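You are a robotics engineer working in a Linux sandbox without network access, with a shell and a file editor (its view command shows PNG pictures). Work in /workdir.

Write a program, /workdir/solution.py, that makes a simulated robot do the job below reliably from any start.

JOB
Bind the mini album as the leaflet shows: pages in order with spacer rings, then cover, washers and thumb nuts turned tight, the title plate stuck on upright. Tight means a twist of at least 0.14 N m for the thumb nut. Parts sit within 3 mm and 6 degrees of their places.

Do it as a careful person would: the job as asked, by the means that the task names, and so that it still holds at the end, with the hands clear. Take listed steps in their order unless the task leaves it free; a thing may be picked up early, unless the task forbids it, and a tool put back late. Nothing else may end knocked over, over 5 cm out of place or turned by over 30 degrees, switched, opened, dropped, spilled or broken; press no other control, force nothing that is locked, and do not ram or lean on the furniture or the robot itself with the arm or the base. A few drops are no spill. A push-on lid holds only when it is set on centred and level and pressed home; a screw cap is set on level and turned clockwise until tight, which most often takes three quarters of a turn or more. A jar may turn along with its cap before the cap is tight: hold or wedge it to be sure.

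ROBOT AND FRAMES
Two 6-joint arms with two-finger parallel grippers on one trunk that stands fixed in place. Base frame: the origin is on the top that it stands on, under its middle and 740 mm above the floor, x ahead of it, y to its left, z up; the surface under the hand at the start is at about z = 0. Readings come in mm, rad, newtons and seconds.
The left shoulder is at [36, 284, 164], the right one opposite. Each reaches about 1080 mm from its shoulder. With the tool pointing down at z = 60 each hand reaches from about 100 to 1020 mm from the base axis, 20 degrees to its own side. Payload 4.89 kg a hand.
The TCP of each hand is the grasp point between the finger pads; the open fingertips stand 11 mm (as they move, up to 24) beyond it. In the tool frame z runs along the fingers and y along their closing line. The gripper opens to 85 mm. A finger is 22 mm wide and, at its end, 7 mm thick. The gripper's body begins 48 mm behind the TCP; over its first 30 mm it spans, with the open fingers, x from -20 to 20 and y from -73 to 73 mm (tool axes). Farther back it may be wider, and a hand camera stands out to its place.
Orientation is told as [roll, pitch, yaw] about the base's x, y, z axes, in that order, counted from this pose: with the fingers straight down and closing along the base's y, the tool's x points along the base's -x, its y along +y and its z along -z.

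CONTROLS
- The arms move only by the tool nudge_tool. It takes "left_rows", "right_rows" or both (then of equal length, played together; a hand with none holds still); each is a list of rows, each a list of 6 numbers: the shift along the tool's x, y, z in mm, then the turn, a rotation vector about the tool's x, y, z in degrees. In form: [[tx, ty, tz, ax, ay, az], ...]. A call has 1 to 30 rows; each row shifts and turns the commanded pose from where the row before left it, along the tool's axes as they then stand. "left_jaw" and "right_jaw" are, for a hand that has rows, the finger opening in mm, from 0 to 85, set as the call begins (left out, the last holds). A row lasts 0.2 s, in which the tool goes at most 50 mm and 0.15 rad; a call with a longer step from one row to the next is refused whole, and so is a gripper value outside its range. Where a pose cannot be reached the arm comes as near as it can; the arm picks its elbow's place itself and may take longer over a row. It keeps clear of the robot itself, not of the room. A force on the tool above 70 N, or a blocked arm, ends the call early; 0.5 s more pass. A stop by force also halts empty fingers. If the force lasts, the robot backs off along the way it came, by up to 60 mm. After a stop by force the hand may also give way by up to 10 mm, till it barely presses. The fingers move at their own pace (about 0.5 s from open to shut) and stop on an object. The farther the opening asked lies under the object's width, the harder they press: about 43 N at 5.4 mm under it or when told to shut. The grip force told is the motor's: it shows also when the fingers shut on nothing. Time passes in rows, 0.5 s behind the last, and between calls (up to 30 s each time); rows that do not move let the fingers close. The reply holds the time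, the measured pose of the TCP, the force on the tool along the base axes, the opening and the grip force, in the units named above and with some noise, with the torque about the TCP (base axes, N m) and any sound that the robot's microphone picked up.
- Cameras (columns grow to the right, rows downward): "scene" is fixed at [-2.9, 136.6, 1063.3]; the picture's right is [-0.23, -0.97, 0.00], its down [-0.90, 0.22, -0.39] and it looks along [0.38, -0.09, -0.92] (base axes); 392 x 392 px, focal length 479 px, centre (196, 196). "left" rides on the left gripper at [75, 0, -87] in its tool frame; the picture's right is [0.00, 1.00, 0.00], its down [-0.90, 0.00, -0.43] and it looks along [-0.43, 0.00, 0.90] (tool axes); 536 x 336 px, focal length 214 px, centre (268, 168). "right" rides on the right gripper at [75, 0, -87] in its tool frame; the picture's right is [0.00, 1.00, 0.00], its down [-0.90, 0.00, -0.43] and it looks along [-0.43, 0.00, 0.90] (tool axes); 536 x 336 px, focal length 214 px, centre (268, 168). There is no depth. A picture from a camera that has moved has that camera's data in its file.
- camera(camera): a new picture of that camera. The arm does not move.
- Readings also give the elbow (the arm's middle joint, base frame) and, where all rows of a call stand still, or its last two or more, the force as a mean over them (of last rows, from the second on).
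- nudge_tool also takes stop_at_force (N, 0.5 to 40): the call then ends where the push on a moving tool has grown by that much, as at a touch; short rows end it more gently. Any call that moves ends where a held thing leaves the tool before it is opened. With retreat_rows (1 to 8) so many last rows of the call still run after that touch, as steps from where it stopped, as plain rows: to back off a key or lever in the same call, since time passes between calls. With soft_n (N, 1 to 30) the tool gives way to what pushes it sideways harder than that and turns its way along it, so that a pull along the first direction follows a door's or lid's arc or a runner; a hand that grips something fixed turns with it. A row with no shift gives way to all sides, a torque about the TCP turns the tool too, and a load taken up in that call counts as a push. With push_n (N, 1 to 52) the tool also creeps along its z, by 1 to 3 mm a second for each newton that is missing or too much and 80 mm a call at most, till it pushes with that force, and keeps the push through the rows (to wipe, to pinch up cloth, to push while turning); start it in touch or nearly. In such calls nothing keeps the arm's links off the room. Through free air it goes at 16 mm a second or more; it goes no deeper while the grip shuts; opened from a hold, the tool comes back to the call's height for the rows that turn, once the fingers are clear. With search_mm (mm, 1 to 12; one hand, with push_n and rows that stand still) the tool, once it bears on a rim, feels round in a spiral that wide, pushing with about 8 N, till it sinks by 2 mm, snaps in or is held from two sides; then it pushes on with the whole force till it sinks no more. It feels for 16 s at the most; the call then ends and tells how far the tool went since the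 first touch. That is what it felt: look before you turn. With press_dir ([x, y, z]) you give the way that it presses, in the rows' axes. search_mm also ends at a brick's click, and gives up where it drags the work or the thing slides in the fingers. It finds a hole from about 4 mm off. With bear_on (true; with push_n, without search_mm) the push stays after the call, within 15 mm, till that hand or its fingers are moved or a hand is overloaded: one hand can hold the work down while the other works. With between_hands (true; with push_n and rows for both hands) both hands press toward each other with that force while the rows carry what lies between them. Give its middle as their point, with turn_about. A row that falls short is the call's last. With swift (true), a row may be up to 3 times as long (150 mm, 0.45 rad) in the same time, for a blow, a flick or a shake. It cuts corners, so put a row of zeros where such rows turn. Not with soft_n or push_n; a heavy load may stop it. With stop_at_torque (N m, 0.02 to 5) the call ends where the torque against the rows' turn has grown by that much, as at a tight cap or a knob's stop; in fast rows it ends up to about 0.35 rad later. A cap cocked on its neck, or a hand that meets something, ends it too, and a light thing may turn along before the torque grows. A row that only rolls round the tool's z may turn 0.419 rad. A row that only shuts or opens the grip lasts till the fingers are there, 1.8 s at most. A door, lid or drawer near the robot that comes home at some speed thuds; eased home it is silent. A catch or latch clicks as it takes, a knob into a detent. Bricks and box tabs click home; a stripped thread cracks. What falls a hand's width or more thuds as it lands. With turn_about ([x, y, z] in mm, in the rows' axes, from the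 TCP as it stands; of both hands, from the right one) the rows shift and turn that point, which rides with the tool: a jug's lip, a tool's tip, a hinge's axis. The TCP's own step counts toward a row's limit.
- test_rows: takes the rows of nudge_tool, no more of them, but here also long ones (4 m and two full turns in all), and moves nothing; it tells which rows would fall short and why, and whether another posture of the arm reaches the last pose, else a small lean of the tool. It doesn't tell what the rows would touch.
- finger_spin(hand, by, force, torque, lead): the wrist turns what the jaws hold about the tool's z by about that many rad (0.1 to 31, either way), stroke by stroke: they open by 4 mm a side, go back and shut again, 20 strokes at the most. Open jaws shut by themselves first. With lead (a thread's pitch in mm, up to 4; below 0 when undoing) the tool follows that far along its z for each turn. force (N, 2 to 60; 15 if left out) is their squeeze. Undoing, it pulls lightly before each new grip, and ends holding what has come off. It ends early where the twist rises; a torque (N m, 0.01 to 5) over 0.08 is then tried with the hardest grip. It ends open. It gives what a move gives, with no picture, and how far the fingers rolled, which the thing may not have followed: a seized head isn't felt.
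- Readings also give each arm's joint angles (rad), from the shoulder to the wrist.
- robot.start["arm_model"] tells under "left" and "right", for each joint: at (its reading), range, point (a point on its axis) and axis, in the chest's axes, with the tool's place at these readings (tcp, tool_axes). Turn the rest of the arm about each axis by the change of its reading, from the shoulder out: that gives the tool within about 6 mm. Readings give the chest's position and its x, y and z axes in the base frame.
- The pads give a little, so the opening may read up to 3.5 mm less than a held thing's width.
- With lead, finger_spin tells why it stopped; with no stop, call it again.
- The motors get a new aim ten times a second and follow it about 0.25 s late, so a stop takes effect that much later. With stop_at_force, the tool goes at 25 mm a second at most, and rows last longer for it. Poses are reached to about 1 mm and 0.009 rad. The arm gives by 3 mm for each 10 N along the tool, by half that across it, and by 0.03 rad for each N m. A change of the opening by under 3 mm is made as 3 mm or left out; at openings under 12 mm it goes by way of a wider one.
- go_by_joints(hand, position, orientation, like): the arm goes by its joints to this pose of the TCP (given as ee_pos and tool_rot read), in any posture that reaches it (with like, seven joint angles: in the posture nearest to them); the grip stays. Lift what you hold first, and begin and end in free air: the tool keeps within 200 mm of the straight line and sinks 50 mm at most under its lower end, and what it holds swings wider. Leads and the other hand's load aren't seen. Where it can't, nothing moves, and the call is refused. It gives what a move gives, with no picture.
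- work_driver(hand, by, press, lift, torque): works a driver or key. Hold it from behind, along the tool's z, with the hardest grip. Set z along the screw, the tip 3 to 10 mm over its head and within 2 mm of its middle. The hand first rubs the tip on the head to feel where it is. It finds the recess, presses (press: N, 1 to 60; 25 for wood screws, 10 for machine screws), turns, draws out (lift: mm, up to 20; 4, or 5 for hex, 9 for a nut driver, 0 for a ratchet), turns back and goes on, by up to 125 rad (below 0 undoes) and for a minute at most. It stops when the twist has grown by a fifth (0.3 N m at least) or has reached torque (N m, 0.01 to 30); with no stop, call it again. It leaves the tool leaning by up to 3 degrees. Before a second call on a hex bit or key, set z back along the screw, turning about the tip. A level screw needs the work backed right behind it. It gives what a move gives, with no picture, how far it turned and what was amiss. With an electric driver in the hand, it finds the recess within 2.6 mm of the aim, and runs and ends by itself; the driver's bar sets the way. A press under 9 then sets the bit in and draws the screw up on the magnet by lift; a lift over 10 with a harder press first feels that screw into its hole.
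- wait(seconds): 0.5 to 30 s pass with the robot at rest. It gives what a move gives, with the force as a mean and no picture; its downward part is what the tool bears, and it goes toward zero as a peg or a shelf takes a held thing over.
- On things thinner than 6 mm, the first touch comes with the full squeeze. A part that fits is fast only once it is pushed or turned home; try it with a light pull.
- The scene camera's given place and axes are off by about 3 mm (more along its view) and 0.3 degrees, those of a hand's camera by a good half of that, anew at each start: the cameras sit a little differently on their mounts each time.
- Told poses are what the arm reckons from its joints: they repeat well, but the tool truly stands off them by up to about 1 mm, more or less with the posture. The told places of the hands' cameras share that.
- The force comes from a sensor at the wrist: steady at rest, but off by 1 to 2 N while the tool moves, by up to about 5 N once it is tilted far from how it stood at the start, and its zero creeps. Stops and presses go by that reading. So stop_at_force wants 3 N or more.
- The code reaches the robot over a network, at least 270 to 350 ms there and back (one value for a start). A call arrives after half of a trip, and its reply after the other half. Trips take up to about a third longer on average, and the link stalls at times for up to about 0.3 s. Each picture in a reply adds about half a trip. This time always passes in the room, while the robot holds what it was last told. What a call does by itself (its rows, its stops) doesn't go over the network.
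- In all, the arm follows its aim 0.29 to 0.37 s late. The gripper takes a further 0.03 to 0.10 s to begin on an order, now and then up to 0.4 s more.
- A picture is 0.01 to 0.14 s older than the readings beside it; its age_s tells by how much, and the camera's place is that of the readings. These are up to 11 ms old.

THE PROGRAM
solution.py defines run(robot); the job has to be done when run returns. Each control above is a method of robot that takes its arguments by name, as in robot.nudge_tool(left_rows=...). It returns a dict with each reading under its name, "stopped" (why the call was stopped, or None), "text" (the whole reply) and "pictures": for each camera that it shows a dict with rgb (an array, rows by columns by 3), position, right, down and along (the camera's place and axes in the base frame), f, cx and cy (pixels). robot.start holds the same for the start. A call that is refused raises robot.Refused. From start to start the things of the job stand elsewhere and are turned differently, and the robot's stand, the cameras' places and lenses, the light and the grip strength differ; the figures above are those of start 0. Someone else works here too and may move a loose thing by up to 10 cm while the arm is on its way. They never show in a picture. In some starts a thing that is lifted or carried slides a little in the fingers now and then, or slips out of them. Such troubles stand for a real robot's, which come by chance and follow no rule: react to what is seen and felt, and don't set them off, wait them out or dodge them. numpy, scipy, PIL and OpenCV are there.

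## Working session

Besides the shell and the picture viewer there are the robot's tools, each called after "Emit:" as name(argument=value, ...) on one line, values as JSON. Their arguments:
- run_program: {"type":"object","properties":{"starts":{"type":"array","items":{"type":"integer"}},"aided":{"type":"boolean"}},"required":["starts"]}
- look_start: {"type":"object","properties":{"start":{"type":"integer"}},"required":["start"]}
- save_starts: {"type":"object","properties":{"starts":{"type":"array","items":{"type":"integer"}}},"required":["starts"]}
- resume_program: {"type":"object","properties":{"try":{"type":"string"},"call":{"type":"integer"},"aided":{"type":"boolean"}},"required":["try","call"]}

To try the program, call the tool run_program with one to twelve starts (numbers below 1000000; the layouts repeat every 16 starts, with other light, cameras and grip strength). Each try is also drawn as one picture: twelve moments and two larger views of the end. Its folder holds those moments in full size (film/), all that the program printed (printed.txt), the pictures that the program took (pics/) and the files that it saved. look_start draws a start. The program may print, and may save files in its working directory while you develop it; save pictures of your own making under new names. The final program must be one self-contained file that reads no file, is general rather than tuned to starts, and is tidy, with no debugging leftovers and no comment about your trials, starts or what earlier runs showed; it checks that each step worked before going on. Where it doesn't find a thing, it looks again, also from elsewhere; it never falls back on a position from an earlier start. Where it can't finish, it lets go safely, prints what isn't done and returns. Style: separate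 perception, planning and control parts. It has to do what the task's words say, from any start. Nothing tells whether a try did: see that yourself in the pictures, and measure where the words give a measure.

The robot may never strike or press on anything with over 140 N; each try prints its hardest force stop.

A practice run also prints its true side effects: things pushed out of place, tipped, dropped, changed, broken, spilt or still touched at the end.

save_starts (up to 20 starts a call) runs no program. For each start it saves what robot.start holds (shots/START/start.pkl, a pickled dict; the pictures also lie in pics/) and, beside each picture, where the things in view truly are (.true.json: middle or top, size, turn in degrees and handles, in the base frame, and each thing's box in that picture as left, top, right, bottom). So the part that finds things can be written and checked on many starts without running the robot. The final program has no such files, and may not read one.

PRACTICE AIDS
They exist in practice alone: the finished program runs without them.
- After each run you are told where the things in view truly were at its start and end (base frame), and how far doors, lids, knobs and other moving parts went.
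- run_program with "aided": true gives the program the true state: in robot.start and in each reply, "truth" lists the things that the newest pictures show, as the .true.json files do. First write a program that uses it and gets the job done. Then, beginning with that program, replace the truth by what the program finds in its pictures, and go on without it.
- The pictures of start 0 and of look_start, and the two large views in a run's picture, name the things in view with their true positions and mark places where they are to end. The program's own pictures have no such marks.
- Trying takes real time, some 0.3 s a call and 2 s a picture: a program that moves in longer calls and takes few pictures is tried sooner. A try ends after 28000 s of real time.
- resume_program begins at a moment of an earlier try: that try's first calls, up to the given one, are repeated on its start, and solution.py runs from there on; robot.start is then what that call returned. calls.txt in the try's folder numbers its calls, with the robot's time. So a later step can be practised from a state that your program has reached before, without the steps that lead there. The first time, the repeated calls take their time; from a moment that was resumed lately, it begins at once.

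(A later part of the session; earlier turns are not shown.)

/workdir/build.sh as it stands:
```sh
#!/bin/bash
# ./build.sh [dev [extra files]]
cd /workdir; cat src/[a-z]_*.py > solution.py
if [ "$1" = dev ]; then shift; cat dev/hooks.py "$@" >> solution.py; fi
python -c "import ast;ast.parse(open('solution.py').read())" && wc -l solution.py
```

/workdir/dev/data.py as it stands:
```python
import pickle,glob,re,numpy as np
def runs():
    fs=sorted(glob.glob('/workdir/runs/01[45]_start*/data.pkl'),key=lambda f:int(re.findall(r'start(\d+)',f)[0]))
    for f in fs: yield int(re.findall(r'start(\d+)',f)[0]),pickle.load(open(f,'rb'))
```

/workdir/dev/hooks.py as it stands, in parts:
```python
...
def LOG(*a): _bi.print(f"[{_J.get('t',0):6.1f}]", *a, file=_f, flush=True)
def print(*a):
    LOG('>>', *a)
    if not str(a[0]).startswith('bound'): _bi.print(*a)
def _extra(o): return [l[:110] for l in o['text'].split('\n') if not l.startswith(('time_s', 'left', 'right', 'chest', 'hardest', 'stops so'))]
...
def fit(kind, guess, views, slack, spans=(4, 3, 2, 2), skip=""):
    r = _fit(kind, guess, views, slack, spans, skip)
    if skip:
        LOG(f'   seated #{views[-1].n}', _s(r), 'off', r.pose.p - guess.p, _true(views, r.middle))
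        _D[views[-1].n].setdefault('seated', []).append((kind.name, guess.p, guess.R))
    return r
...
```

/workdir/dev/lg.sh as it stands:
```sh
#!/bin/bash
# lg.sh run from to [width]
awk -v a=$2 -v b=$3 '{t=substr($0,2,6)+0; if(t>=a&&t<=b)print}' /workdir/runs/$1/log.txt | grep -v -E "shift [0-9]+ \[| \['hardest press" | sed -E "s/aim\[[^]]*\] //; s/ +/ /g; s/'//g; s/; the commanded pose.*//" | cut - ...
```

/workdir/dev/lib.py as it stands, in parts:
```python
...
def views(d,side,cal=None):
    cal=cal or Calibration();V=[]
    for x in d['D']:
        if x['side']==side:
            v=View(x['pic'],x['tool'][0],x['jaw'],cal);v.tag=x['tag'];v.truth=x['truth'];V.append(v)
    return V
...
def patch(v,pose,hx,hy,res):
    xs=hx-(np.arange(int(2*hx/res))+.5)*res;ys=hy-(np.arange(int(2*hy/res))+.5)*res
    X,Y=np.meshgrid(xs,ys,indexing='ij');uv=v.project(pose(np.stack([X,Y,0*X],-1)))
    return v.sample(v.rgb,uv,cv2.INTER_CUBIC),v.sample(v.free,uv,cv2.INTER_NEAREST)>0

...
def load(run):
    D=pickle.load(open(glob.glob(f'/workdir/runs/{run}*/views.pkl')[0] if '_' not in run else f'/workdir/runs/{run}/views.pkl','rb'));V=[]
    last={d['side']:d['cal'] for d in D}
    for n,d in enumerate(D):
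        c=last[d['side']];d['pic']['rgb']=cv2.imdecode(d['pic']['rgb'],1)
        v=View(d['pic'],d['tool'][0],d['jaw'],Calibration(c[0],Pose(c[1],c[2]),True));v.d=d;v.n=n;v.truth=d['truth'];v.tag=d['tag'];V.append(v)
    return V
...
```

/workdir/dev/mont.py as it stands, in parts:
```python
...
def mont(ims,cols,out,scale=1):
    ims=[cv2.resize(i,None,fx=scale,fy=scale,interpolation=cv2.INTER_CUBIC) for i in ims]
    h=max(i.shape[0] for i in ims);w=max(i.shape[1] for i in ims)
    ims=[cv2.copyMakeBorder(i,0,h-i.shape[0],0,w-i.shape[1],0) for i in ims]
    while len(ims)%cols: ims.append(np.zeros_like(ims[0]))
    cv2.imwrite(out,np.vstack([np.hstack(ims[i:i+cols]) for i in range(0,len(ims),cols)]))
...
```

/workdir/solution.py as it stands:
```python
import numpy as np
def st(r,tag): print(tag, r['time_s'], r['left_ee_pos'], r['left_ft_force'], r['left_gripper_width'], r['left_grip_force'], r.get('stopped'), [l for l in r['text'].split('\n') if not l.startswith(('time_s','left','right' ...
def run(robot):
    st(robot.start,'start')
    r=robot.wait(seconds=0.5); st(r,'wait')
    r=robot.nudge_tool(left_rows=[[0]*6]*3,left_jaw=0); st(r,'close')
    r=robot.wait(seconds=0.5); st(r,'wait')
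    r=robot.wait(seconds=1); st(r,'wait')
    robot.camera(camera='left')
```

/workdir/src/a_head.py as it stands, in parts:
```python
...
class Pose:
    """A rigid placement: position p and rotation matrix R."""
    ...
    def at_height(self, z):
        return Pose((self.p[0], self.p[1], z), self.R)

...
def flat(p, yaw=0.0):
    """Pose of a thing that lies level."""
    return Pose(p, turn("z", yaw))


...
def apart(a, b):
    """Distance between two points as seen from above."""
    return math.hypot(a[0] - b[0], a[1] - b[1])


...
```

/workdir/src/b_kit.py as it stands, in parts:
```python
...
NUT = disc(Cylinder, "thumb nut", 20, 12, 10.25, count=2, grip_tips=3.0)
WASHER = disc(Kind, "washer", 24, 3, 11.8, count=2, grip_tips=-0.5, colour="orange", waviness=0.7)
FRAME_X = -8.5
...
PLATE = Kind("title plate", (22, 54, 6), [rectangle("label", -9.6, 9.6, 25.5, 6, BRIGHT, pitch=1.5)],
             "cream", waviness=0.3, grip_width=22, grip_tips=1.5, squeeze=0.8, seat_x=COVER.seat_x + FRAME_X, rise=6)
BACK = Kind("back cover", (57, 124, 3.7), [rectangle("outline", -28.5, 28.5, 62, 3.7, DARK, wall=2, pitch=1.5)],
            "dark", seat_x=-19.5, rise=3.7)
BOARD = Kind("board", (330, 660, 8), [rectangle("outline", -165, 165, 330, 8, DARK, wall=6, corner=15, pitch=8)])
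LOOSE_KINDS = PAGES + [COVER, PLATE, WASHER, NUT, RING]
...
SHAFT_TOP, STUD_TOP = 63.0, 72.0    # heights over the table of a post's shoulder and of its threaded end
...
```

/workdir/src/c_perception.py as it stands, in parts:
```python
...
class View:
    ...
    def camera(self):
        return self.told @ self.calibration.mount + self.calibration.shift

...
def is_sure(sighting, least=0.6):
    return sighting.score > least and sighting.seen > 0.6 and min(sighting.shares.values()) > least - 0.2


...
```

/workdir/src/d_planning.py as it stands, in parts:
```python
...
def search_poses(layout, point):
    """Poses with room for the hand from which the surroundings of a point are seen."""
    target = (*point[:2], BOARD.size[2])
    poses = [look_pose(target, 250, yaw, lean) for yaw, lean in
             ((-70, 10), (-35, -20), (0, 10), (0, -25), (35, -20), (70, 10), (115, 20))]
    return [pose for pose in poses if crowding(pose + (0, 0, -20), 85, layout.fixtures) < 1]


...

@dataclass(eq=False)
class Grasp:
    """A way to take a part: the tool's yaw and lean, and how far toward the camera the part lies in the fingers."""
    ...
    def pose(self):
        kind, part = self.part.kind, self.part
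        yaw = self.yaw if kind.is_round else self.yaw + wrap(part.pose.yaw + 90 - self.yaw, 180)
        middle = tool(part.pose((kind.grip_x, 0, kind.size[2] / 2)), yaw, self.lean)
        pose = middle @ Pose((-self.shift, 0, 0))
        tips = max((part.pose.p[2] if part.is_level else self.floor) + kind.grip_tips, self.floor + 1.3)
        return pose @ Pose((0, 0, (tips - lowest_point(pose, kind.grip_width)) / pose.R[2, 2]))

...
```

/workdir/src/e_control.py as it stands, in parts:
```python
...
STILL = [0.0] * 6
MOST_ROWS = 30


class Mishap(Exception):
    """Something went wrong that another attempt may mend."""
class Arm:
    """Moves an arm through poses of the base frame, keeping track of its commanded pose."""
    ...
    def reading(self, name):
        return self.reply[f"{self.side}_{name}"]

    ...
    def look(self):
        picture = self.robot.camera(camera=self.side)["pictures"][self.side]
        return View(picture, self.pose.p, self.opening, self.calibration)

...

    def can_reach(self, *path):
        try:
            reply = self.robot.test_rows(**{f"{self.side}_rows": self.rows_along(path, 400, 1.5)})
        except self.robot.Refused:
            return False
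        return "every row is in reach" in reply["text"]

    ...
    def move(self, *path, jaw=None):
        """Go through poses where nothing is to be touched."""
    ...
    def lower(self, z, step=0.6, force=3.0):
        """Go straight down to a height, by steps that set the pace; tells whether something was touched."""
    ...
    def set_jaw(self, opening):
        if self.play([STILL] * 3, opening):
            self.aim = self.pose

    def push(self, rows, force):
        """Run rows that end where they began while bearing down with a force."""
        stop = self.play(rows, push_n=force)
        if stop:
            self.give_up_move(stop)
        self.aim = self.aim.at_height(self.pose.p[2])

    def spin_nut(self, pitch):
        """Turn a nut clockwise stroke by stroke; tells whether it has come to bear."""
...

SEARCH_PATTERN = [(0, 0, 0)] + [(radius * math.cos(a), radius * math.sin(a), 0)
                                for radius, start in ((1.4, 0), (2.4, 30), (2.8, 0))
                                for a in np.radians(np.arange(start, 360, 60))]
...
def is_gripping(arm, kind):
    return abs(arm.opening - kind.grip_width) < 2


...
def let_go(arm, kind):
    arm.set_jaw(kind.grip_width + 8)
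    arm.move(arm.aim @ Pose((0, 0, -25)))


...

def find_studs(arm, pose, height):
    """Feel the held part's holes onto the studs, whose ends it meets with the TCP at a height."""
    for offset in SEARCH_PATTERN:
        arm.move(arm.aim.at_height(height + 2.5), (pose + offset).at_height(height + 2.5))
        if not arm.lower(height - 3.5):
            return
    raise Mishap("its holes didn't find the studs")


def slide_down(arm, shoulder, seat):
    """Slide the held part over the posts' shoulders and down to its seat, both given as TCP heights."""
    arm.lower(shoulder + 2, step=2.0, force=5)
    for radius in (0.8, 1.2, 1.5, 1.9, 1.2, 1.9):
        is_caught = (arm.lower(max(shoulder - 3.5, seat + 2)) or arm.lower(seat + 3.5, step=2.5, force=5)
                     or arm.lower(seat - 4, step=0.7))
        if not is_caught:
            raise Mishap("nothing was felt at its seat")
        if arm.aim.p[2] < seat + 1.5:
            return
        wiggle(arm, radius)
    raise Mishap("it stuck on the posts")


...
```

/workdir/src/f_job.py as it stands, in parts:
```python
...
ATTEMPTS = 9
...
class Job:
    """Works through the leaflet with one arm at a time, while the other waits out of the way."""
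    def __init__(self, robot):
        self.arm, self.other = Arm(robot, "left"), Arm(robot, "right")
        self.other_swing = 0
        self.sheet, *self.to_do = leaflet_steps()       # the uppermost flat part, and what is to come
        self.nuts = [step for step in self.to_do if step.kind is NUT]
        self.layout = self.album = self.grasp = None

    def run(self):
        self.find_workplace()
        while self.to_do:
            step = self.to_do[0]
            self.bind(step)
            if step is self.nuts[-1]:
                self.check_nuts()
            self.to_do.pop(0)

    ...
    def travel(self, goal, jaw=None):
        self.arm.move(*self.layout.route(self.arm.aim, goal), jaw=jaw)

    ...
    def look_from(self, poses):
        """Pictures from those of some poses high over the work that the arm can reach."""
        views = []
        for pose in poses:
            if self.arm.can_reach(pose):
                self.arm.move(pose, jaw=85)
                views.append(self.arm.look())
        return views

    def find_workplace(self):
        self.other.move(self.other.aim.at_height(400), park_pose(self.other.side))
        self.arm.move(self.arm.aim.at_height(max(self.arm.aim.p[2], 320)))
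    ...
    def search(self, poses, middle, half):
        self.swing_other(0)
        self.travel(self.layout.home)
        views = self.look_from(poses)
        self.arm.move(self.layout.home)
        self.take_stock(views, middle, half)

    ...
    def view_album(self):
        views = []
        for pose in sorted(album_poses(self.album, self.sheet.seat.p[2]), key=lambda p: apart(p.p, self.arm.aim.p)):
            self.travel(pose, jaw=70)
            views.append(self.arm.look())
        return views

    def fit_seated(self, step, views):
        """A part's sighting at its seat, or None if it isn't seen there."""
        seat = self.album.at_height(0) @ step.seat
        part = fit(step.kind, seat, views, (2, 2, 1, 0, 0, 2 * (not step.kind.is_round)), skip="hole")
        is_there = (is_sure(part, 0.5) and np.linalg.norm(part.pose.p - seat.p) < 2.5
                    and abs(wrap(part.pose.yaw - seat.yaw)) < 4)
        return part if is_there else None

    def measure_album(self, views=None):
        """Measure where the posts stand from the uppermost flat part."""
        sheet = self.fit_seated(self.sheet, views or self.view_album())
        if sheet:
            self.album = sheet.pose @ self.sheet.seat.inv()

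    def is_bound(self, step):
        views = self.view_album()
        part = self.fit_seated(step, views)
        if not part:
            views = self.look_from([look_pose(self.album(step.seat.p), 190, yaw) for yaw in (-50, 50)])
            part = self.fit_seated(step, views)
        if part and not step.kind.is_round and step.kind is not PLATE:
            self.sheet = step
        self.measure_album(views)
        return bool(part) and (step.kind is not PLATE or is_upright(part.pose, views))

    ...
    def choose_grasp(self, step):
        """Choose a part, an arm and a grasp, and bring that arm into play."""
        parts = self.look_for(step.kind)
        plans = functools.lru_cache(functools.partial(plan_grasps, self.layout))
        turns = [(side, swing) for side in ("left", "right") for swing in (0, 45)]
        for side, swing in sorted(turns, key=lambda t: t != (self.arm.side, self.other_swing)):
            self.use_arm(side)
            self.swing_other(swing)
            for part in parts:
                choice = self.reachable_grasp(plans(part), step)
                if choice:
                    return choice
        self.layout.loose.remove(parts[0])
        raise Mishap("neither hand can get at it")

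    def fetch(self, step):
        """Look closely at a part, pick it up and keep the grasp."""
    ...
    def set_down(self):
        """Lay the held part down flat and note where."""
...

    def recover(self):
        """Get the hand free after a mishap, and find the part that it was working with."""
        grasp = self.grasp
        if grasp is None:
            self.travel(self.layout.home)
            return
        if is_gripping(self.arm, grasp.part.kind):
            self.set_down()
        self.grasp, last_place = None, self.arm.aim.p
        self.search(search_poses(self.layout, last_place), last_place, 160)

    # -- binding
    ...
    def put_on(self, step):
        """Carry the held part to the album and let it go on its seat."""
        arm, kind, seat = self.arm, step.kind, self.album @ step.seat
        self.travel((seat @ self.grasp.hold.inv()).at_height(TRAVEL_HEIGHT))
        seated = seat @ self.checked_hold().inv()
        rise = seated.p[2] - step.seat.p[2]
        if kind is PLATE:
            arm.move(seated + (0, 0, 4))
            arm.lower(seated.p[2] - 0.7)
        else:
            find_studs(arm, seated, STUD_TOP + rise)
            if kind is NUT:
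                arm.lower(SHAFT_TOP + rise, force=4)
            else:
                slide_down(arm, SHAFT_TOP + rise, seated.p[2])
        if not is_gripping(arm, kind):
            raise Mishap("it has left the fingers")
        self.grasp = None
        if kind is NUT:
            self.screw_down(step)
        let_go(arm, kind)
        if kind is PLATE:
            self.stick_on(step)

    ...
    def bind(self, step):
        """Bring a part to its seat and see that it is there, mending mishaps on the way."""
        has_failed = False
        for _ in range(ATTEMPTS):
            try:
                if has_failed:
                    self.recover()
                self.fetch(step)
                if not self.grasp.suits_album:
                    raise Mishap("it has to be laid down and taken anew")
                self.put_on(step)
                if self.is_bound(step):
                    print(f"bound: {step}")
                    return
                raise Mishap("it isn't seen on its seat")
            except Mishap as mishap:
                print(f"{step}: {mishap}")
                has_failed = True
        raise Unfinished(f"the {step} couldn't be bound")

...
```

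View /workdir/view/show.png

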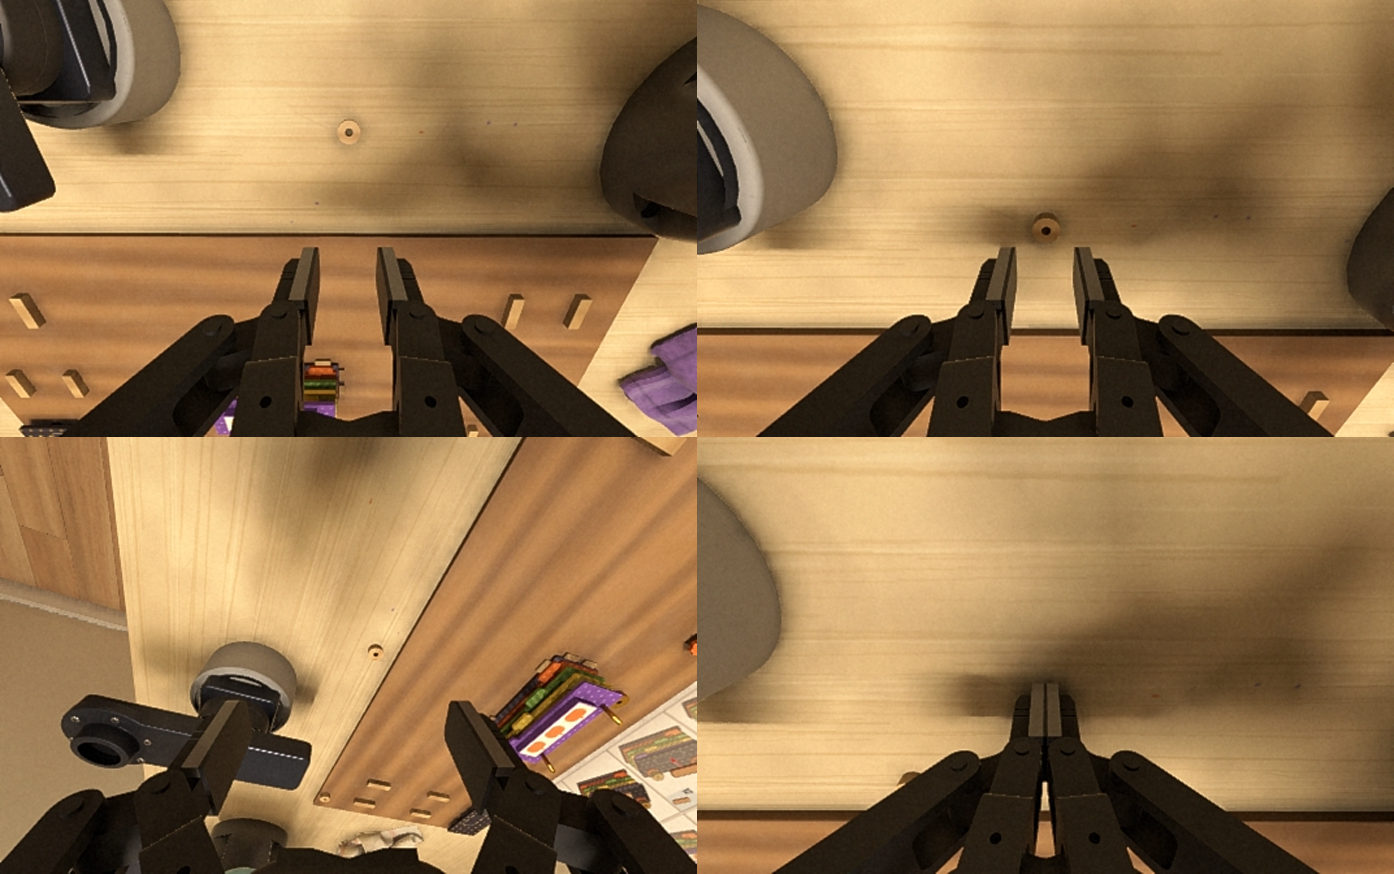

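```bash
cd /workdir && dev/lg.sh 016_start2 1016 1330 170 | head -70; python - <<'E'
exec(open('/workdir/dev/lib.py').read())
V=load('016_start2')
for v in V[132:160]: print(v.n,v.d['t'],[(t['name'][-6:],t['centre'],t['tilt']) for t in v.truth if 'washer' in t['name'] or 'front' in t['name']])
E
```

```text
[1016.2] >> washer on the left post at 59 mm: the fingers didnt close on it
[1044.7] stock [(late, 318, 338, 18, 0.99, 0), ( nut, 396, 122, 12, 0.95, 0), (sher, 408, -40, 17, 0.92, 0), ( nut, 392, 247, 13, 0.92, 0), (sher, 410, 206, 17, 0.94, 0)]
[1047.8] again #141 washer [410.32 206.95 17.59] yaw -0.0 tilt 0 {hole: 1.0, rim: 0.84} seen 1.0 moved [0.09 0.01 0.14] [(sher, [411.0, 208.0, 18.0], -86.0, 0)]
[1049.9] again #142 washer [410.07 207. 17.79] yaw -0.0 tilt 0 {hole: 1.0, rim: 0.81} seen 2.0 moved [-0.25 0.05 0.2 ] [(sher, [411.0, 208.0, 18.0], -86.0, 0)]
[1056.7] took washer shift 0 l p[409.9 206.9 40.3] yaw -0.1 F[-0.8, -0.1, 2.4] Tz 0.01 w 24.4 g 31.0 want [410.07 207. 39.89]
[1058.9] inhand #143 washer [ 0.08 -0.1 -0. ] 0.00 {rim: 0.6, hole: 0.83} 0.73 [339.65 128.41 99.83] [(sher, [341.0, 129.0, 99.0], -87.0, 0)]
[1063.3] touch to 91.8 l p[340.5 128. 96.1] yaw -0.2 F[-1.0, -0.6, 0.6] Tz 0.01 w 24.4 g 31.2
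[1067.1] touch to 91.8 l p[341.7 128.1 96. ] yaw -0.2 F[-1.1, -0.1, 0.4] Tz -0.01 w 24.4 g 31.2
[1070.2] touch to 91.8 l p[341.1 128.9 98.5] yaw -0.1 F[-0.7, 0.2, 0.1] Tz 0.01 w 12.8 g 0.0
[1073.3] touch to 91.8 l p[339.6 129.5 98.3] yaw -0.1 F[-0.3, -0.2, 0.7] Tz 0.0 w 12.8 g 0.1
[1076.6] touch to 91.8 l p[339.2 128.8 98.6] yaw -0.2 F[-0.5, -0.4, 0.4] Tz 0.0 w 12.8 g 0.1
[1087.4] touch to 78.1 l p[338.9 127.2 85.2] yaw -0.6 F[-0.3, -0.6, 0.8] Tz 0.01 w 15.9 g 0.8
[1092.4] push 2.5 l p[339.6 126.9 85.4] yaw -0.6 F[-1.1, 0.1, 2.6] Tz 0.01 w 15.9 g 0.7
[1094.0] touch to 84.1 l p[339.6 126.9 85.4] yaw -0.7 F[-0.9, -0.3, 0.5] Tz 0.01 w 15.9 g 0.1
[1099.1] push 2.5 l p[339.8 127.3 85.3] yaw -0.6 F[-0.6, 0.0, 3.3] Tz 0.01 w 15.9 g 0.0
[1101.1] touch to 84.1 l p[339.8 127.2 85.4] yaw -0.7 F[-0.3, 0.0, 1.0] Tz 0.0 w 15.9 g 0.1
[1106.1] push 2.5 l p[339.6 126.9 85.4] yaw -0.7 F[0.8, 0.3, 2.4] Tz -0.02 w 15.9 g 0.3
[1107.8] touch to 84.1 l p[339.6 126.9 85.4] yaw -0.7 F[-0.2, -0.3, 0.8] Tz -0.01 w 15.9 g 0.0
[1112.8] push 2.5 l p[339.3 127.2 85.2] yaw -0.7 F[-0.6, 0.4, 0.4] Tz 0.0 w 15.9 g 0.3
[1115.7] touch to 78.1 l p[339.3 127.2 85.1] yaw -0.7 F[-0.4, 0.0, 0.8] Tz 0.0 w 15.9 g 0.1
[1120.8] push 2.5 l p[339.6 127.7 85.3] yaw -0.6 F[-1.4, 0.0, 0.1] Tz 0.0 w 15.9 g 0.0
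[1123.9] touch to 78.1 l p[339.7 127.7 85.2] yaw -0.6 F[-1.1, -0.2, 0.5] Tz 0.0 w 15.9 g 0.0
[1129.0] push 2.5 l p[339.5 127.6 85.2] yaw -0.7 F[1.4, 0.3, 2.1] Tz 0.0 w 15.9 g 1.0
[1129.0] >> washer on the left post at 59 mm: it stuck on the posts
[1159.6] stock [(late, 318, 338, 18, 0.99, 0), ( nut, 396, 122, 12, 0.95, 0), (sher, 408, -40, 17, 0.92, 0), ( nut, 392, 247, 13, 0.92, 0)] missing [washer]
[1162.6] again #151 washer [408.38 -37.49 17.48] yaw -0.0 tilt 0 {hole: 1.0, rim: 0.88} seen 1.0 moved [-0.57 2.63 0.13] [(sher, [409.0, -37.0, 18.0], -90.0, 0)]
[1164.7] again #152 washer [408.28 -37.47 17.55] yaw -0.0 tilt 0 {hole: 1.0, rim: 0.91} seen 2.0 moved [-0.1 0.02 0.07] [(sher, [409.0, -37.0, 18.0], -90.0, 0)]
[1171.5] took washer shift 0 l p[408.5 -37.2 39.9] yaw -0.1 F[-0.4, 0.3, 0.2] Tz 0.0 w 24.0 g 31.6 want [408.28 -37.47 39.65]
[1173.9] inhand #153 washer [ 0.48 -0.07 0. ] -0.00 {rim: 0.65, hole: 0.58} 0.73 [339.42 127.94 99.77] [(sher, [340.0, 128.0, 100.0], -90.0, 0)]
[1178.6] touch to 91.8 l p[340.1 127.9 95.6] yaw -0.1 F[-0.9, -0.2, 1.0] Tz 0.01 w 24.0 g 30.8
[1183.0] touch to 91.8 l p[342. 128.6 95.7] yaw -0.1 F[-0.5, 0.4, 0.1] Tz 0.01 w 24.0 g 30.9
[1187.3] touch to 91.8 l p[340.6 129.5 95. ] yaw -0.1 F[-0.9, -0.3, -0.4] Tz 0.0 w 24.0 g 31.5
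[1191.7] touch to 91.8 l p[339.7 129.7 94.5] yaw -0.1 F[-0.3, 0.0, -0.2] Tz 0.02 w 24.0 g 31.3
[1196.4] touch to 91.8 l p[339.1 128.3 95.5] yaw -0.1 F[-0.8, 0.2, 0.7] Tz 0.01 w 24.0 g 31.8
[1200.5] touch to 91.8 l p[339.8 127.8 95.5] yaw -0.6 F[-0.3, -0.4, 0.1] Tz 0.0 w 24.0 g 31.5
[1204.5] touch to 91.8 l p[341.1 127.2 95.5] yaw -0.6 F[0.2, -0.4, -0.2] Tz 0.0 w 24.0 g 31.4
[1208.6] touch to 91.8 l p[342.8 129.6 95.5] yaw -0.6 F[-0.2, 0.1, 0.1] Tz 0.0 w 24.0 g 31.7
[1216.8] touch to 84.1 l p[340.2 130.9 87.6] yaw -0.1 F[-0.7, -0.2, -0.1] Tz 0.01 w 24.0 g 31.2
[1221.9] push 2.5 l p[340.7 130.9 87.7] yaw -0.1 F[-1.3, -0.1, 0.5] Tz 0.01 w 24.0 g 31.6
[1223.6] touch to 84.1 l p[340.6 130.9 87.6] yaw -0.1 F[-1.4, -0.1, 0.5] Tz 0.01 w 24.0 g 31.4
[1228.6] push 2.5 l p[341.1 131.1 87.5] yaw -0.1 F[-2.0, -0.2, 2.8] Tz 0.0 w 24.0 g 31.4
[1230.5] touch to 84.1 l p[340.8 131. 87.5] yaw -0.1 F[-1.7, -0.6, 0.8] Tz 0.01 w 24.0 g 31.8
[1235.5] push 2.5 l p[340.7 131. 87.4] yaw -0.1 F[-1.2, 0.0, 2.9] Tz 0.0 w 24.0 g 31.9
[1237.4] touch to 84.1 l p[340.6 131. 87.5] yaw -0.1 F[-0.5, -0.5, 0.7] Tz 0.01 w 24.0 g 31.1
[1242.4] push 2.5 l p[341. 131.1 87.6] yaw -0.1 F[-1.3, -0.1, 0.6] Tz 0.03 w 24.0 g 31.8
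[1244.0] touch to 84.1 l p[340.9 131.1 87.6] yaw -0.1 F[-1.7, 0.2, 0.5] Tz 0.01 w 24.0 g 31.1
[1249.0] push 2.5 l p[341.1 131.1 87.5] yaw -0.1 F[-1.8, 0.6, 3.2] Tz 0.03 w 24.0 g 31.1
[1251.0] touch to 84.1 l p[340.7 131.1 87.5] yaw -0.1 F[-1.5, -0.1, 0.8] Tz 0.02 w 24.0 g 31.2
[1256.0] push 2.5 l p[340.7 131.2 87.5] yaw -0.1 F[-1.5, -0.5, 2.7] Tz 0.01 w 24.0 g 31.4
[1256.0] >> washer on the left post at 59 mm: it stuck on the posts
[1265.3] touch to 36.7 l p[408.4 -36.7 39.9] yaw -0.1 F[0.1, -0.4, 0.3] Tz 0.01 w 24.0 g 31.1
[1298.6] stock [(late, 318, 338, 18, 0.99, 0), ( nut, 396, 122, 12, 0.95, 0), ( nut, 392, 247, 13, 0.92, 0), (sher, 408, -36, 17, 0.93, 0)] missing [washer]
[1301.7] again #160 washer [408.25 -36.69 17.54] yaw -0.0 tilt 0 {hole: 1.0, rim: 1.0} seen 1.0 moved [0.09 0.23 0.06] [(sher, [409.0, -36.0, 18.0], -90.0, 0)]
[1303.8] again #161 washer [408.18 -36.7 17.68] yaw -0.0 tilt 0 {hole: 1.0, rim: 0.91} seen 2.0 moved [-0.08 -0.02 0.13] [(sher, [409.0, -36.0, 18.0], -90.0, 0)]
[1312.2] >> washer on the left post at 59 mm: the fingers didnt close on it
132 1002.5 [(' cover', [321.0, 87.0, 57.0], 0), ('washer', [410.0, 212.0, 18.0], 0), ('washer', [409.0, -38.0, 18.0], 0)]
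133 1005.8 [(' cover', [321.0, 87.0, 57.0], 0), ('washer', [410.0, 212.0, 18.0], 0), ('washer', [409.0, -38.0, 18.0], 0)]
134 1008.0 [(' cover', [321.0, 87.0, 57.0], 0), ('washer', [410.0, 212.0, 18.0], 0), ('washer', [409.0, -38.0, 18.0], 0)]
135 1022.2 [(' cover', [321.0, 88.0, 57.0], 0), ('washer', [411.0, 208.0, 18.0], 0), ('washer', [409.0, -37.0, 18.0], 0)]
136 1025.7 [(' cover', [321.0, 88.0, 57.0], 0), ('washer', [411.0, 208.0, 18.0], 0), ('washer', [409.0, -37.0, 18.0], 0)]
137 1029.2 [(' cover', [321.0, 88.0, 57.0], 0), ('washer', [411.0, 208.0, 18.0], 0), ('washer', [409.0, -37.0, 18.0], 0)]
138 1032.7 [(' cover', [321.0, 88.0, 57.0], 0), ('washer', [411.0, 208.0, 18.0], 0), ('washer', [409.0, -37.0, 18.0], 0)]
139 1036.2 [(' cover', [321.0, 88.0, 57.0], 0), ('washer', [411.0, 208.0, 18.0], 0), ('washer', [409.0, -37.0, 18.0], 0)]
140 1039.7 [(' cover', [321.0, 88.0, 57.0], 0), ('washer', [411.0, 208.0, 18.0], 0), ('washer', [409.0, -37.0, 18.0], 0)]
141 1047.8 [(' cover', [321.0, 88.0, 57.0], 0), ('washer', [411.0, 208.0, 18.0], 0), ('washer', [409.0, -37.0, 18.0], 0)]
142 1049.9 [(' cover', [321.0, 88.0, 57.0], 0), ('washer', [411.0, 208.0, 18.0], 0), ('washer', [409.0, -37.0, 18.0], 0)]
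143 1058.9 [(' cover', [321.0, 88.0, 57.0], 0), ('washer', [341.0, 129.0, 99.0], 0), ('washer', [409.0, -37.0, 18.0], 0)]
144 1134.4 [(' cover', [320.0, 89.0, 57.0], 0), ('washer', [340.0, 131.0, 60.0], 0), ('washer', [409.0, -37.0, 18.0], 0)]
145 1137.9 [(' cover', [320.0, 89.0, 57.0], 0), ('washer', [340.0, 131.0, 60.0], 0), ('washer', [409.0, -37.0, 18.0], 0)]
146 1141.4 [(' cover', [320.0, 89.0, 57.0], 0), ('washer', [340.0, 131.0, 60.0], 0), ('washer', [409.0, -37.0, 18.0], 0)]
147 1144.5 [(' cover', [320.0, 89.0, 57.0], 0), ('washer', [340.0, 131.0, 60.0], 0), ('washer', [409.0, -37.0, 18.0], 0)]
148 1147.6 [(' cover', [320.0, 89.0, 57.0], 0), ('washer', [340.0, 131.0, 60.0], 0), ('washer', [409.0, -37.0, 18.0], 0)]
149 1151.1 [(' cover', [320.0, 89.0, 57.0], 0), ('washer', [340.0, 131.0, 60.0], 0), ('washer', [409.0, -37.0, 18.0], 0)]
150 1154.6 [(' cover', [320.0, 89.0, 57.0], 0), ('washer', [340.0, 131.0, 60.0], 0), ('washer', [409.0, -37.0, 18.0], 0)]
151 1162.6 [(' cover', [320.0, 89.0, 57.0], 0), ('washer', [340.0, 131.0, 60.0], 0), ('washer', [409.0, -37.0, 18.0], 0)]
152 1164.7 [(' cover', [320.0, 89.0, 57.0], 0), ('washer', [340.0, 131.0, 60.0], 0), ('washer', [409.0, -37.0, 18.0], 0)]
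153 1173.9 [(' cover', [320.0, 89.0, 57.0], 0), ('washer', [340.0, 131.0, 60.0], 0), ('washer', [340.0, 128.0, 100.0], 0)]
154 1276.1 [(' cover', [321.0, 89.0, 57.0], 0), ('washer', [340.0, 131.0, 60.0], 0), ('washer', [409.0, -36.0, 18.0], 0)]
155 1279.6 [(' cover', [321.0, 89.0, 57.0], 0), ('washer', [340.0, 131.0, 60.0], 0), ('washer', [409.0, -36.0, 18.0], 0)]
156 1283.1 [(' cover', [321.0, 89.0, 57.0], 0), ('washer', [340.0, 131.0, 60.0], 0), ('washer', [409.0, -36.0, 18.0], 0)]
157 1286.6 [(' cover', [321.0, 89.0, 57.0], 0), ('washer', [340.0, 131.0, 60.0], 0), ('washer', [409.0, -36.0, 18.0], 0)]
158 1290.1 [(' cover', [321.0, 89.0, 57.0], 0), ('washer', [340.0, 131.0, 60.0], 0), ('washer', [409.0, -36.0, 18.0], 0)]
159 1293.6 [(' cover', [321.0, 89.0, 57.0], 0), ('washer', [340.0, 131.0, 60.0], 0), ('washer', [409.0, -36.0, 18.0], 0)]
```

```bash
cd /workdir && python - <<'E'
exec(open('/workdir/dev/lib.py').read())
V=load('016_start2')
ims=[]
for n,c in ((133,(410,211)),(134,(410,211)),(145,(410,209)),(147,(410,209)),(151,(408.5,-37.5)),(152,(408.5,-37.5)),(148,(410,209)),(149,(410,209))):
    im,_=patch(V[n],flat((*c,16)),25,25,0.15);im=im[...,::-1].copy();cv2.putText(im,str(n),(4,14),0,0.5,(255,255,255),1);ims.append(im)
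mont(ims,4,'/workdir/view/show.png',1.0)
E
```

```text
(no output)
```

View /workdir/view/show.png

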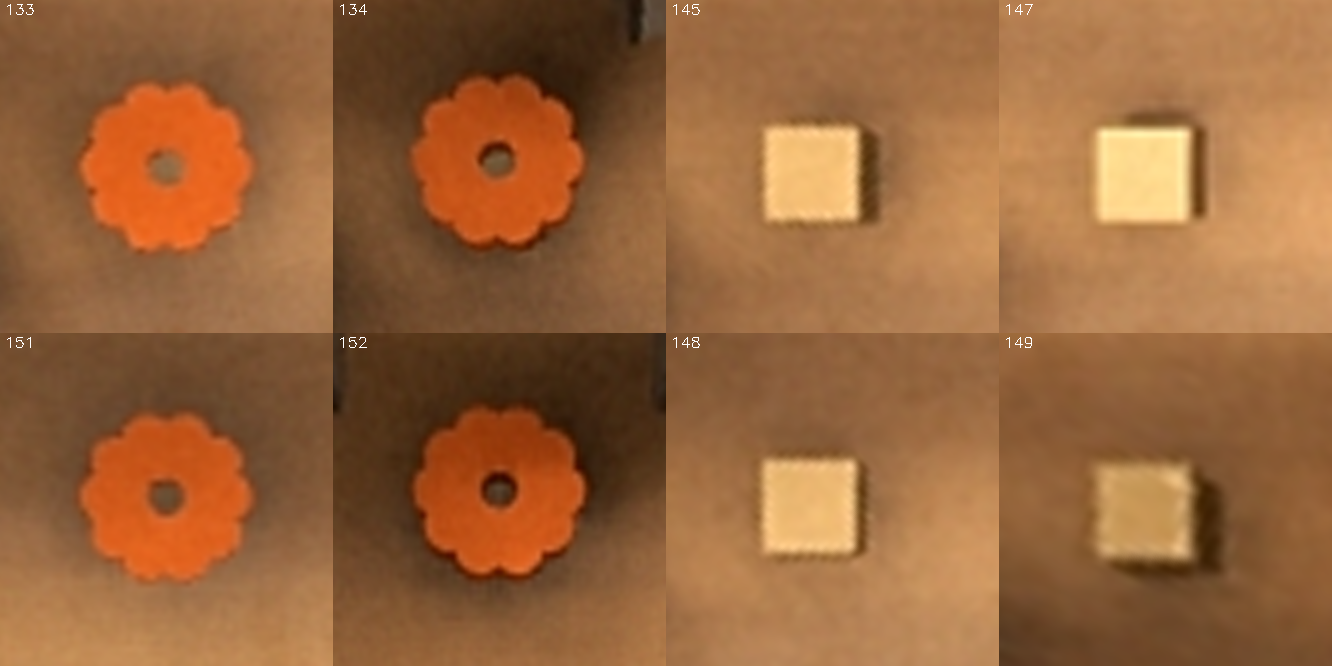

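```bash
cd /workdir && grep -E " 10(0[0-9]|1[0-7])\.[0-9] " runs/016_start2/calls.txt | tr '\n' ';'; cat src/a_head.py src/b_kit.py src/c_perception.py src/d_planning.py src/e_control.py > solution.py; cat >> solution.py <<'E'

np.set_printoptions(suppress=True, precision=1)
def run(robot):
    a=Arm(robot,'left')
    def st(tag): print(tag, a.pose.p, a.reading('ft_force'), a.opening, a.reading('grip_force'), (a.reply['stopped'] or '')[:40], [l[:40] for l in a.reply['text'].split('\n') if 'heard' in l])
    def tr():
        o=robot.camera(camera='left'); return [(t['centre'],t['tilt']) for t in o['truth'] if 'washer' in t['name'] and t['centre'][1]>150]
    top=a.aim; st('start')
    base=top+(0,0,-35)      # tips at -0.5
    for d,sq in ((-2,3),(-2,8),(-1,3),(-1,8),(0,3),(0,8),(0,24),(1,3)):
        a.move(base+(0,0,12),jaw=35); a.move(base+(0,0,d)); 
        z=a.pose.p[2]
        a.set_jaw(24-sq); st(f'd {d} sq {sq} z {z:.1f} closed')
        try:
            a.move(base+(0,0,d+6)); 
            a.lower(base.p[2]+d-3,force=3); st('   touch')
            a.push([STILL]*8,6); st('   push6'); print('   ',tr())
        except Mishap as e: print(e)
        a.set_jaw(35)
E
```

```text
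651 1000.3 s nudge_tool;652 1000.7 s camera;653 1002.5 s nudge_tool;654 1002.9 s camera;655 1003.5 s test_rows;656 1005.8 s nudge_tool;657 1006.1 s camera;658 1008.0 s nudge_tool;659 1008.3 s camera;660 1009.9 s nudge_tool;661 1012.2 s nudge_tool;662 1014.3 s nudge_tool;663 1016.2 s nudge_tool;
```

Emit:
resume_program(try="016_start2", call=658, aided=true)

```text
start 2: the program ran to its end; ended at 1133 s after 64 calls; force stops 0; side effects: none; picture: runs/018_start2/film.png
truly, at the start (base frame, mm): album page middle [320.0, -170.0, 21.0], turned -90.0 degrees; spacer ring middle [208.0, -84.0, 12.0], turned 87.0 degrees; spacer ring middle [217.0, 39.0, 12.0], turned -77.0 degrees; album page middle [215.0, 340.0, 21.0], turned -90.0 degrees; spacer ring middle [142.0, 93.0, 12.0], turned 106.0 degrees; album page middle [420.0, 340.0, 21.0], turned -90.0 degrees; spacer ring middle [360.0, -8.0, 12.0], turned 126.0 degrees; spacer ring middle [56.0, 158.0, 4.0], turned 90.0 degrees; album page middle [215.0, -170.0, 21.0], turned -90.0 degrees; spacer ring middle [309.0, 286.0, 12.0], turned -108.0 degrees; spacer ring middle [215.0, 170.0, 12.0], turned -32.0 degrees; album front cover middle [421.0, -170.0, 18.0], turned -90.0 degrees; title plate middle [320.0, 340.0, 19.0], turned -90.0 degrees; flower washer middle [410.0, 210.0, 18.0], turned -90.0 degrees; flower washer middle [410.0, -40.0, 18.0], turned -90.0 degrees; thumb nut middle [393.0, 248.0, 14.0], turned -95.0 degrees
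truly, at the end (base frame, mm): album page middle [320.0, 87.0, 17.0], turned -90.0 degrees; album page middle [321.0, 88.0, 28.0], turned -90.0 degrees; album page middle [321.0, 87.0, 39.0], turned -90.0 degrees; album page middle [321.0, 87.0, 50.0], turned -90.0 degrees; album front cover middle [321.0, 87.0, 57.0], turned -90.0 degrees; title plate middle [320.0, 342.0, 19.0], turned -90.0 degrees; flower washer middle [414.0, 213.0, 18.0], turned -92.0 degrees; flower washer middle [409.0, -38.0, 18.0], turned -90.0 degrees; thumb nut middle [393.0, 250.0, 14.0], turned -96.0 degrees; thumb nut middle [397.0, 124.0, 14.0], turned -84.0 degrees; album back cover middle [321.0, 87.0, 40.0], turned -90.0 degrees; album project board middle [305.0, 87.0, 8.0], turned -90.0 degrees; album leaflet middle [566.0, 85.0, 133.0], turned -90.0 degrees; purple t-shirt middle [283.0, 579.0, 32.0], its own corners (two of the hem, then the upper outer ends) [[204.0, 575.0, 1.0], [276.0, 583.0, 1.0], [332.0, 481.0, 1.0], [228.0, 656.0, 1.0]], the middle of its top edge [367.0, 557.0, 5.0], 20% lying open
start [409.5 211.3  74.2] [-0.4, -0.2, -0.4] 34.8 0.1  []
d -2 sq 3 z 36.9 closed [408.9 211.3  37. ] [-0.5, 0.3, -0.1] 24.8 18.9  []
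   touch [408.7 211.4  37.2] [-0.5, 0.0, -0.4] 24.8 18.5 stopped in row 13 (left hand): the force []
   push6 [408.8 211.4  37. ] [-2.5, 0.6, 7.9] 24.8 18.7  []
    [([410.0, 212.0, 18.0], 0)]
d -2 sq 8 z 35.7 closed [409.7 211.7  35.6] [-0.9, 0.2, 0.4] 24.8 30.7  []
   touch [410.1 211.   35.7] [-0.4, 0.1, 0.1] 24.8 31.5 stopped in row 13 (left hand): the force []
   push6 [410.3 211.   35.7] [-1.8, 0.5, 5.8] 24.8 31.8  []
    [([411.0, 212.0, 18.0], 1)]
d -1 sq 3 z 36.2 closed [409.4 211.   36.3] [-0.3, -0.3, 0.4] 24.8 17.5  []
   touch [409.9 211.8  36.4] [-0.5, 0.2, -0.2] 24.8 17.0 stopped in row 13 (left hand): the force []
   push6 [410.1 211.8  36. ] [-1.8, 0.6, 4.9] 24.8 17.5  []
    [([412.0, 212.0, 18.0], 0)]
d -1 sq 8 z 36.6 closed [410.1 211.2  36.6] [-1.0, 0.4, -0.2] 24.8 31.7  []
   touch [409.7 211.3  36.9] [0.3, 0.4, -0.3] 24.8 31.3 stopped in row 13 (left hand): the force []
   push6 [409.9 211.3  36.9] [-1.2, 0.6, 5.1] 24.8 31.4  []
    [([413.0, 212.0, 18.0], 1)]
d 0 sq 3 z 37.3 closed [409.4 212.1  37.3] [-0.7, 0.1, -0.2] 24.8 17.0  []
   touch [410.3 211.2  36.5] [0.0, -0.4, 0.5] 24.8 17.3 stopped in row 15 (left hand): the force []
   push6 [410.3 211.2  36.4] [-1.5, 0.0, 5.8] 24.8 17.4  []
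    [([413.0, 213.0, 18.0], 0)]
d 0 sq 8 z 37.5 closed [409.2 211.7  37.5] [-0.1, -0.2, 0.1] 24.8 31.3  []
   touch [409.6 211.   37.4] [-0.3, -0.4, 0.4] 24.8 31.4 stopped in row 15 (left hand): the force []
   push6 [409.9 210.9  37.2] [-2.5, 0.3, 8.1] 24.8 30.9  []
    [([414.0, 212.0, 18.0], 4)]
d 0 sq 24 z 37.2 closed [409.6 211.2  37.3] [-0.9, -0.3, 0.0] 24.8 31.8  []
   touch [409.4 211.3  37.5] [0.2, -0.3, 0.3] 24.8 31.7 stopped in row 13 (left hand): the force []
   push6 [409.6 211.2  37.4] [-1.0, 0.2, 5.6] 24.8 32.2  []
    [([414.0, 213.0, 18.0], 2)]
d 1 sq 3 z 38.4 closed [409.5 211.1  38.6] [-1.2, -0.1, -0.6] 24.8 17.1  []
   touch [409.5 211.1  38.8] [-0.6, 0.0, 0.3] 24.8 17.4 stopped in row 13 (left hand): the force []
   push6 [409.5 211.1  38.8] [-2.1, 0.5, 5.9] 24.8 17.5  []
    [([414.0, 213.0, 18.0], 0)]
```

```bash
cd /workdir && python - <<'E'
import re
def sub(f,a,b):
    s=open(f).read(); assert s.count(a)==1,(f,a,s.count(a)); open(f,'w').write(s.replace(a,b))
sub('src/b_kit.py','count=2, grip_tips=-0.5, colour="orange", waviness=0.7)','count=2, grip_tips=-2.0, squeeze=8, colour="orange", waviness=0.7)')
sub('src/d_planning.py','''@dataclass(eq=False)
class Grasp:''','''def swings_into_wall(side, pose):
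    """Whether the right arm would have to fold so far that its elbow meets the wall behind it."""
    return side == "right" and apart(pose((0, 0, -242)), (60, -420)) < 430


@dataclass(eq=False)
class Grasp:''')
sub('src/e_control.py','''    def can_reach(self, *path):
        try:''','''    def can_reach(self, *path):
        if any(swings_into_wall(self.side, pose) for pose in path):
            return False
        try:''')
sub('src/e_control.py','''        self.aim = self.aim.at_height(self.pose.p[2])

    def spin_nut''','''        self.aim = self.aim.at_height(self.pose.p[2] - GIVE * force)

    def spin_nut''')
sub('src/e_control.py','MOST_ROWS = 30\n','MOST_ROWS = 30\nGIVE = 0.25         # mm that the arm yields along the tool for each newton\n')
sub('src/e_control.py','''SEARCH_PATTERN = [(0, 0, 0)] + [(radius * math.cos(a), radius * math.sin(a), 0)
                                for radius, start in ((1.4, 0), (2.4, 30), (2.8, 0))''','''SEARCH_PATTERN = [(0, 0, 0)] + [(radius * math.cos(a), radius * math.sin(a), 0)
                                for radius, start in ((1.4, 0), (2.4, 30))''')
sub('src/e_control.py','''def find_studs(arm, pose, height):
    """Feel the held part's holes onto the studs, whose ends it meets with the TCP at a height."""
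    for offset in SEARCH_PATTERN:
        arm.move(arm.aim.at_height(height + 2.5), (pose + offset).at_height(height + 2.5))
''','''def check_grip(arm, kind):
    if not is_gripping(arm, kind):
        raise Mishap("it has left the fingers")


def find_studs(arm, kind, pose, height):
    """Feel the held part's holes onto the studs, whose ends it meets with the TCP at a height."""
    for offset in SEARCH_PATTERN:
        arm.move(arm.aim.at_height(height + 2.5), (pose + offset).at_height(height + 2.5))
        check_grip(arm, kind)
''')
sub('src/e_control.py','''def slide_down(arm, shoulder, seat):''','''def slide_down(arm, kind, shoulder, seat):''')
sub('src/e_control.py','''        if arm.aim.p[2] < seat + 1.5:
            return
        wiggle''','''        if arm.aim.p[2] < min(seat + 1.5, (seat + shoulder) / 2):
            return
        check_grip(arm, kind)
        wiggle''')
f='src/f_job.py'
sub(f,'''        for side, swing in sorted(turns, key=lambda t: t != (self.arm.side, self.other_swing)):
''','''        for side, swing in turns:
''')
sub(f,'''        for pose in poses:
            if self.arm.can_reach(pose):
                self.arm.move(pose, jaw=85)
                views.append(self.arm.look())
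        return views''','''        for pose in poses:
            way_back = [self.layout.home] if self.layout else []
            for path in ([pose], way_back + [pose])[:1 + len(way_back)]:
                if self.arm.can_reach(*path, *way_back):
                    self.arm.move(*path, jaw=85)
                    views.append(self.arm.look())
                    break
        return views''')
sub(f,'''        sheet = self.fit_seated(self.sheet, views or self.view_album())
        if sheet:
            self.album = sheet.pose @ self.sheet.seat.inv()
''','''        views, guess = views or self.view_album(), self.album.at_height(0) @ self.sheet.seat
        fits = [fit(self.sheet.kind, guess, views, (5, 5, 1, 0, 0, 3), spans, skip="hole") for spans in ((4, 3, 2, 2), (9, 6, 4, 2))]
        sheet = max(fits, key=lambda s: s.score)
        if is_sure(sheet, 0.55):
            self.album = sheet.pose @ self.sheet.seat.inv()
''')
sub(f,'''        views = self.view_album()
        part = self.fit_seated(step, views)
        if not part:
''','''        views = self.view_album()
        if step.kind.is_round or step.kind is PLATE:
            self.measure_album(views)
        part = self.fit_seated(step, views)
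        if not part:
''')
sub(f,'''            find_studs(arm, seated, STUD_TOP + rise)''','''            find_studs(arm, kind, seated, STUD_TOP + rise)''')
sub(f,'''                slide_down(arm, SHAFT_TOP + rise, seated.p[2])
        if not is_gripping(arm, kind):
            raise Mishap("it has left the fingers")
''','''                slide_down(arm, kind, SHAFT_TOP + rise, seated.p[2] + max(0, -kind.grip_tips) * (kind is WASHER))
        check_grip(arm, kind)
''')
sub(f,'''        has_failed = False
        for _ in range(ATTEMPTS):
            try:
                if has_failed:
                    self.recover()
                self.fetch(step)
''','''        for _ in range(ATTEMPTS):
            try:
                if self.is_upset and self.recover(step):
                    print(f"bound: {step}")
                    return
                self.fetch(step)
''')
sub(f,'''                has_failed = True
''','''                self.is_upset = True
''')
sub(f,'''        self.layout = self.album = self.grasp = None
''','''        self.layout = self.album = self.grasp = None
        self.is_upset = False
''')
sub(f,'''    def recover(self):
        """Get the hand free after a mishap, and find the part that it was working with."""
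        grasp = self.grasp
        if grasp is None:
            self.travel(self.layout.home)
            return
        if is_gripping(self.arm, grasp.part.kind):
            self.set_down()
        self.grasp, last_place = None, self.arm.aim.p
        self.search(search_poses(self.layout, last_place), last_place, 160)
''','''    def recover(self, step):
        """Get the hand free after a mishap, and find the part that it was working with."""
        grasp = self.grasp
        self.arm.set_jaw(None)
        if grasp and is_gripping(self.arm, grasp.part.kind):
            self.set_down()
        elif grasp:
            let_go(self.arm, grasp.part.kind)
        self.grasp, last_place = None, self.arm.aim.p
        is_bound = self.is_bound(step)
        if grasp and not is_bound:
            self.search(search_poses(self.layout, last_place), last_place, 160)
        self.is_upset = False
        return is_bound
''')
sub(f,'''        self.find_workplace()
        while self.to_do:''','''        if not self.layout:
            self.find_workplace()
        while self.to_do:''')
E
cat >> dev/hooks.py <<'E'


class _Proxy:
    """Counts and logs the calls."""
    def __init__(self, robot): self._r = robot; self.n = _J.get('call0', 0); self.f = open('full.txt', 'w')
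    def __getattr__(self, name):
        x = getattr(self._r, name)
        if name in ('start', 'Refused'): return x
        def call(**k):
            self.n += 1
            try: o = x(**k)
            except Exception as e:
                LOG('refused', name, str(e)[:200]); raise
            s = k.get('hand') or ('left' if 'left_rows' in k else 'right' if 'right_rows' in k else None)
            if name == 'test_rows':
                if 'every row is in reach' not in o['text']: _bi.print(self.n, 'test', s, o['text'][:200].replace('\n', ' '), file=self.f)
            elif s:
                _bi.print(self.n, o['time_s'], name[:6], s[0], len(k.get(s + '_rows', [])), {a: b for a, b in k.items() if 'rows' not in a and a != 'hand'}, o[s + '_ee_pos'], o[s + '_tool_rot'], o[s + '_ft_force'], o[s + '_gripper_width'], o[s + '_grip_force'], [l[:70] for l in _extra(o)], file=self.f, flush=True)
            return o
        return call
def _plain(o, memo):
    if id(o) in memo: return ('ref', id(o))
    if isinstance(o, Kind): return ('kind', o.name)
    if isinstance(o, _Proxy): return ('robot',)
    if isinstance(o, (list, tuple)): return ('seq', type(o).__name__, [_plain(x, memo) for x in o])
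    if isinstance(o, dict): return ('dict', {k: _plain(x, memo) for k, x in o.items() if k not in ('pictures', 'truth', 'arm_model')})
    if type(o).__name__ in globals() and hasattr(o, '__dict__') and type(o).__module__ == Pose.__module__:
        memo[id(o)] = o; return ('obj', id(o), type(o).__name__, {k: _plain(x, memo) for k, x in o.__dict__.items()})
    return ('raw', o)
def _unplain(d, memo, robot):
    t = d[0]
    if t == 'ref': return memo[d[1]]
    if t == 'kind': return next(k for k in LOOSE_KINDS + [BACK, BOARD] if k.name == d[1])
    if t == 'robot': return robot
    if t == 'seq': return (list if d[1] == 'list' else tuple)(_unplain(x, memo, robot) for x in d[2])
    if t == 'dict': return {k: _unplain(x, memo, robot) for k, x in d[1].items()}
    if t == 'raw': return d[1]
    o = memo[d[1]] = object.__new__(globals()[d[2]])
    for k, x in d[3].items(): setattr(o, k, _unplain(x, memo, robot))
    return o
_S = {}
def _checkpoint(name):
    old = getattr(Job, name)
    def new(j, *a):
        n = j.arm.robot.n; _S[n] = _plain(j, {}); LOG(f'== {name} call {n}', *a)
        _pk.dump(_S, open('states.pkl', 'wb'))
        return old(j, *a)
    setattr(Job, name, new)
for _n in ('bind', 'recover'): _checkpoint(_n)
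_init = Job.__init__
def _job_init(j, robot):
    if '_RESUME' in globals():
        import base64, zlib
        _J['call0'], d = _pk.loads(zlib.decompress(base64.b64decode(_RESUME)))
        p = _Proxy(robot); _init(j, p) if 'left_ee_pos' in robot.start else None
        old = _unplain(d, {}, p).__dict__
        j.__dict__.update(old)
        if '_FIX' in globals(): _FIX(j)
    else: _init(j, _Proxy(robot))
Job.__init__ = _job_init
E
cat > dev/mkresume.py <<'E'
import sys,pickle,base64,zlib
S=pickle.load(open(f'/workdir/runs/{sys.argv[1]}/states.pkl','rb'));n=int(sys.argv[2])
open('/workdir/dev/resume.py','w').write('\n_RESUME = %r\n'%base64.b64encode(zlib.compress(pickle.dumps((n,S[n])))))
E
./build.sh dev
```

```text
1558 solution.py
```

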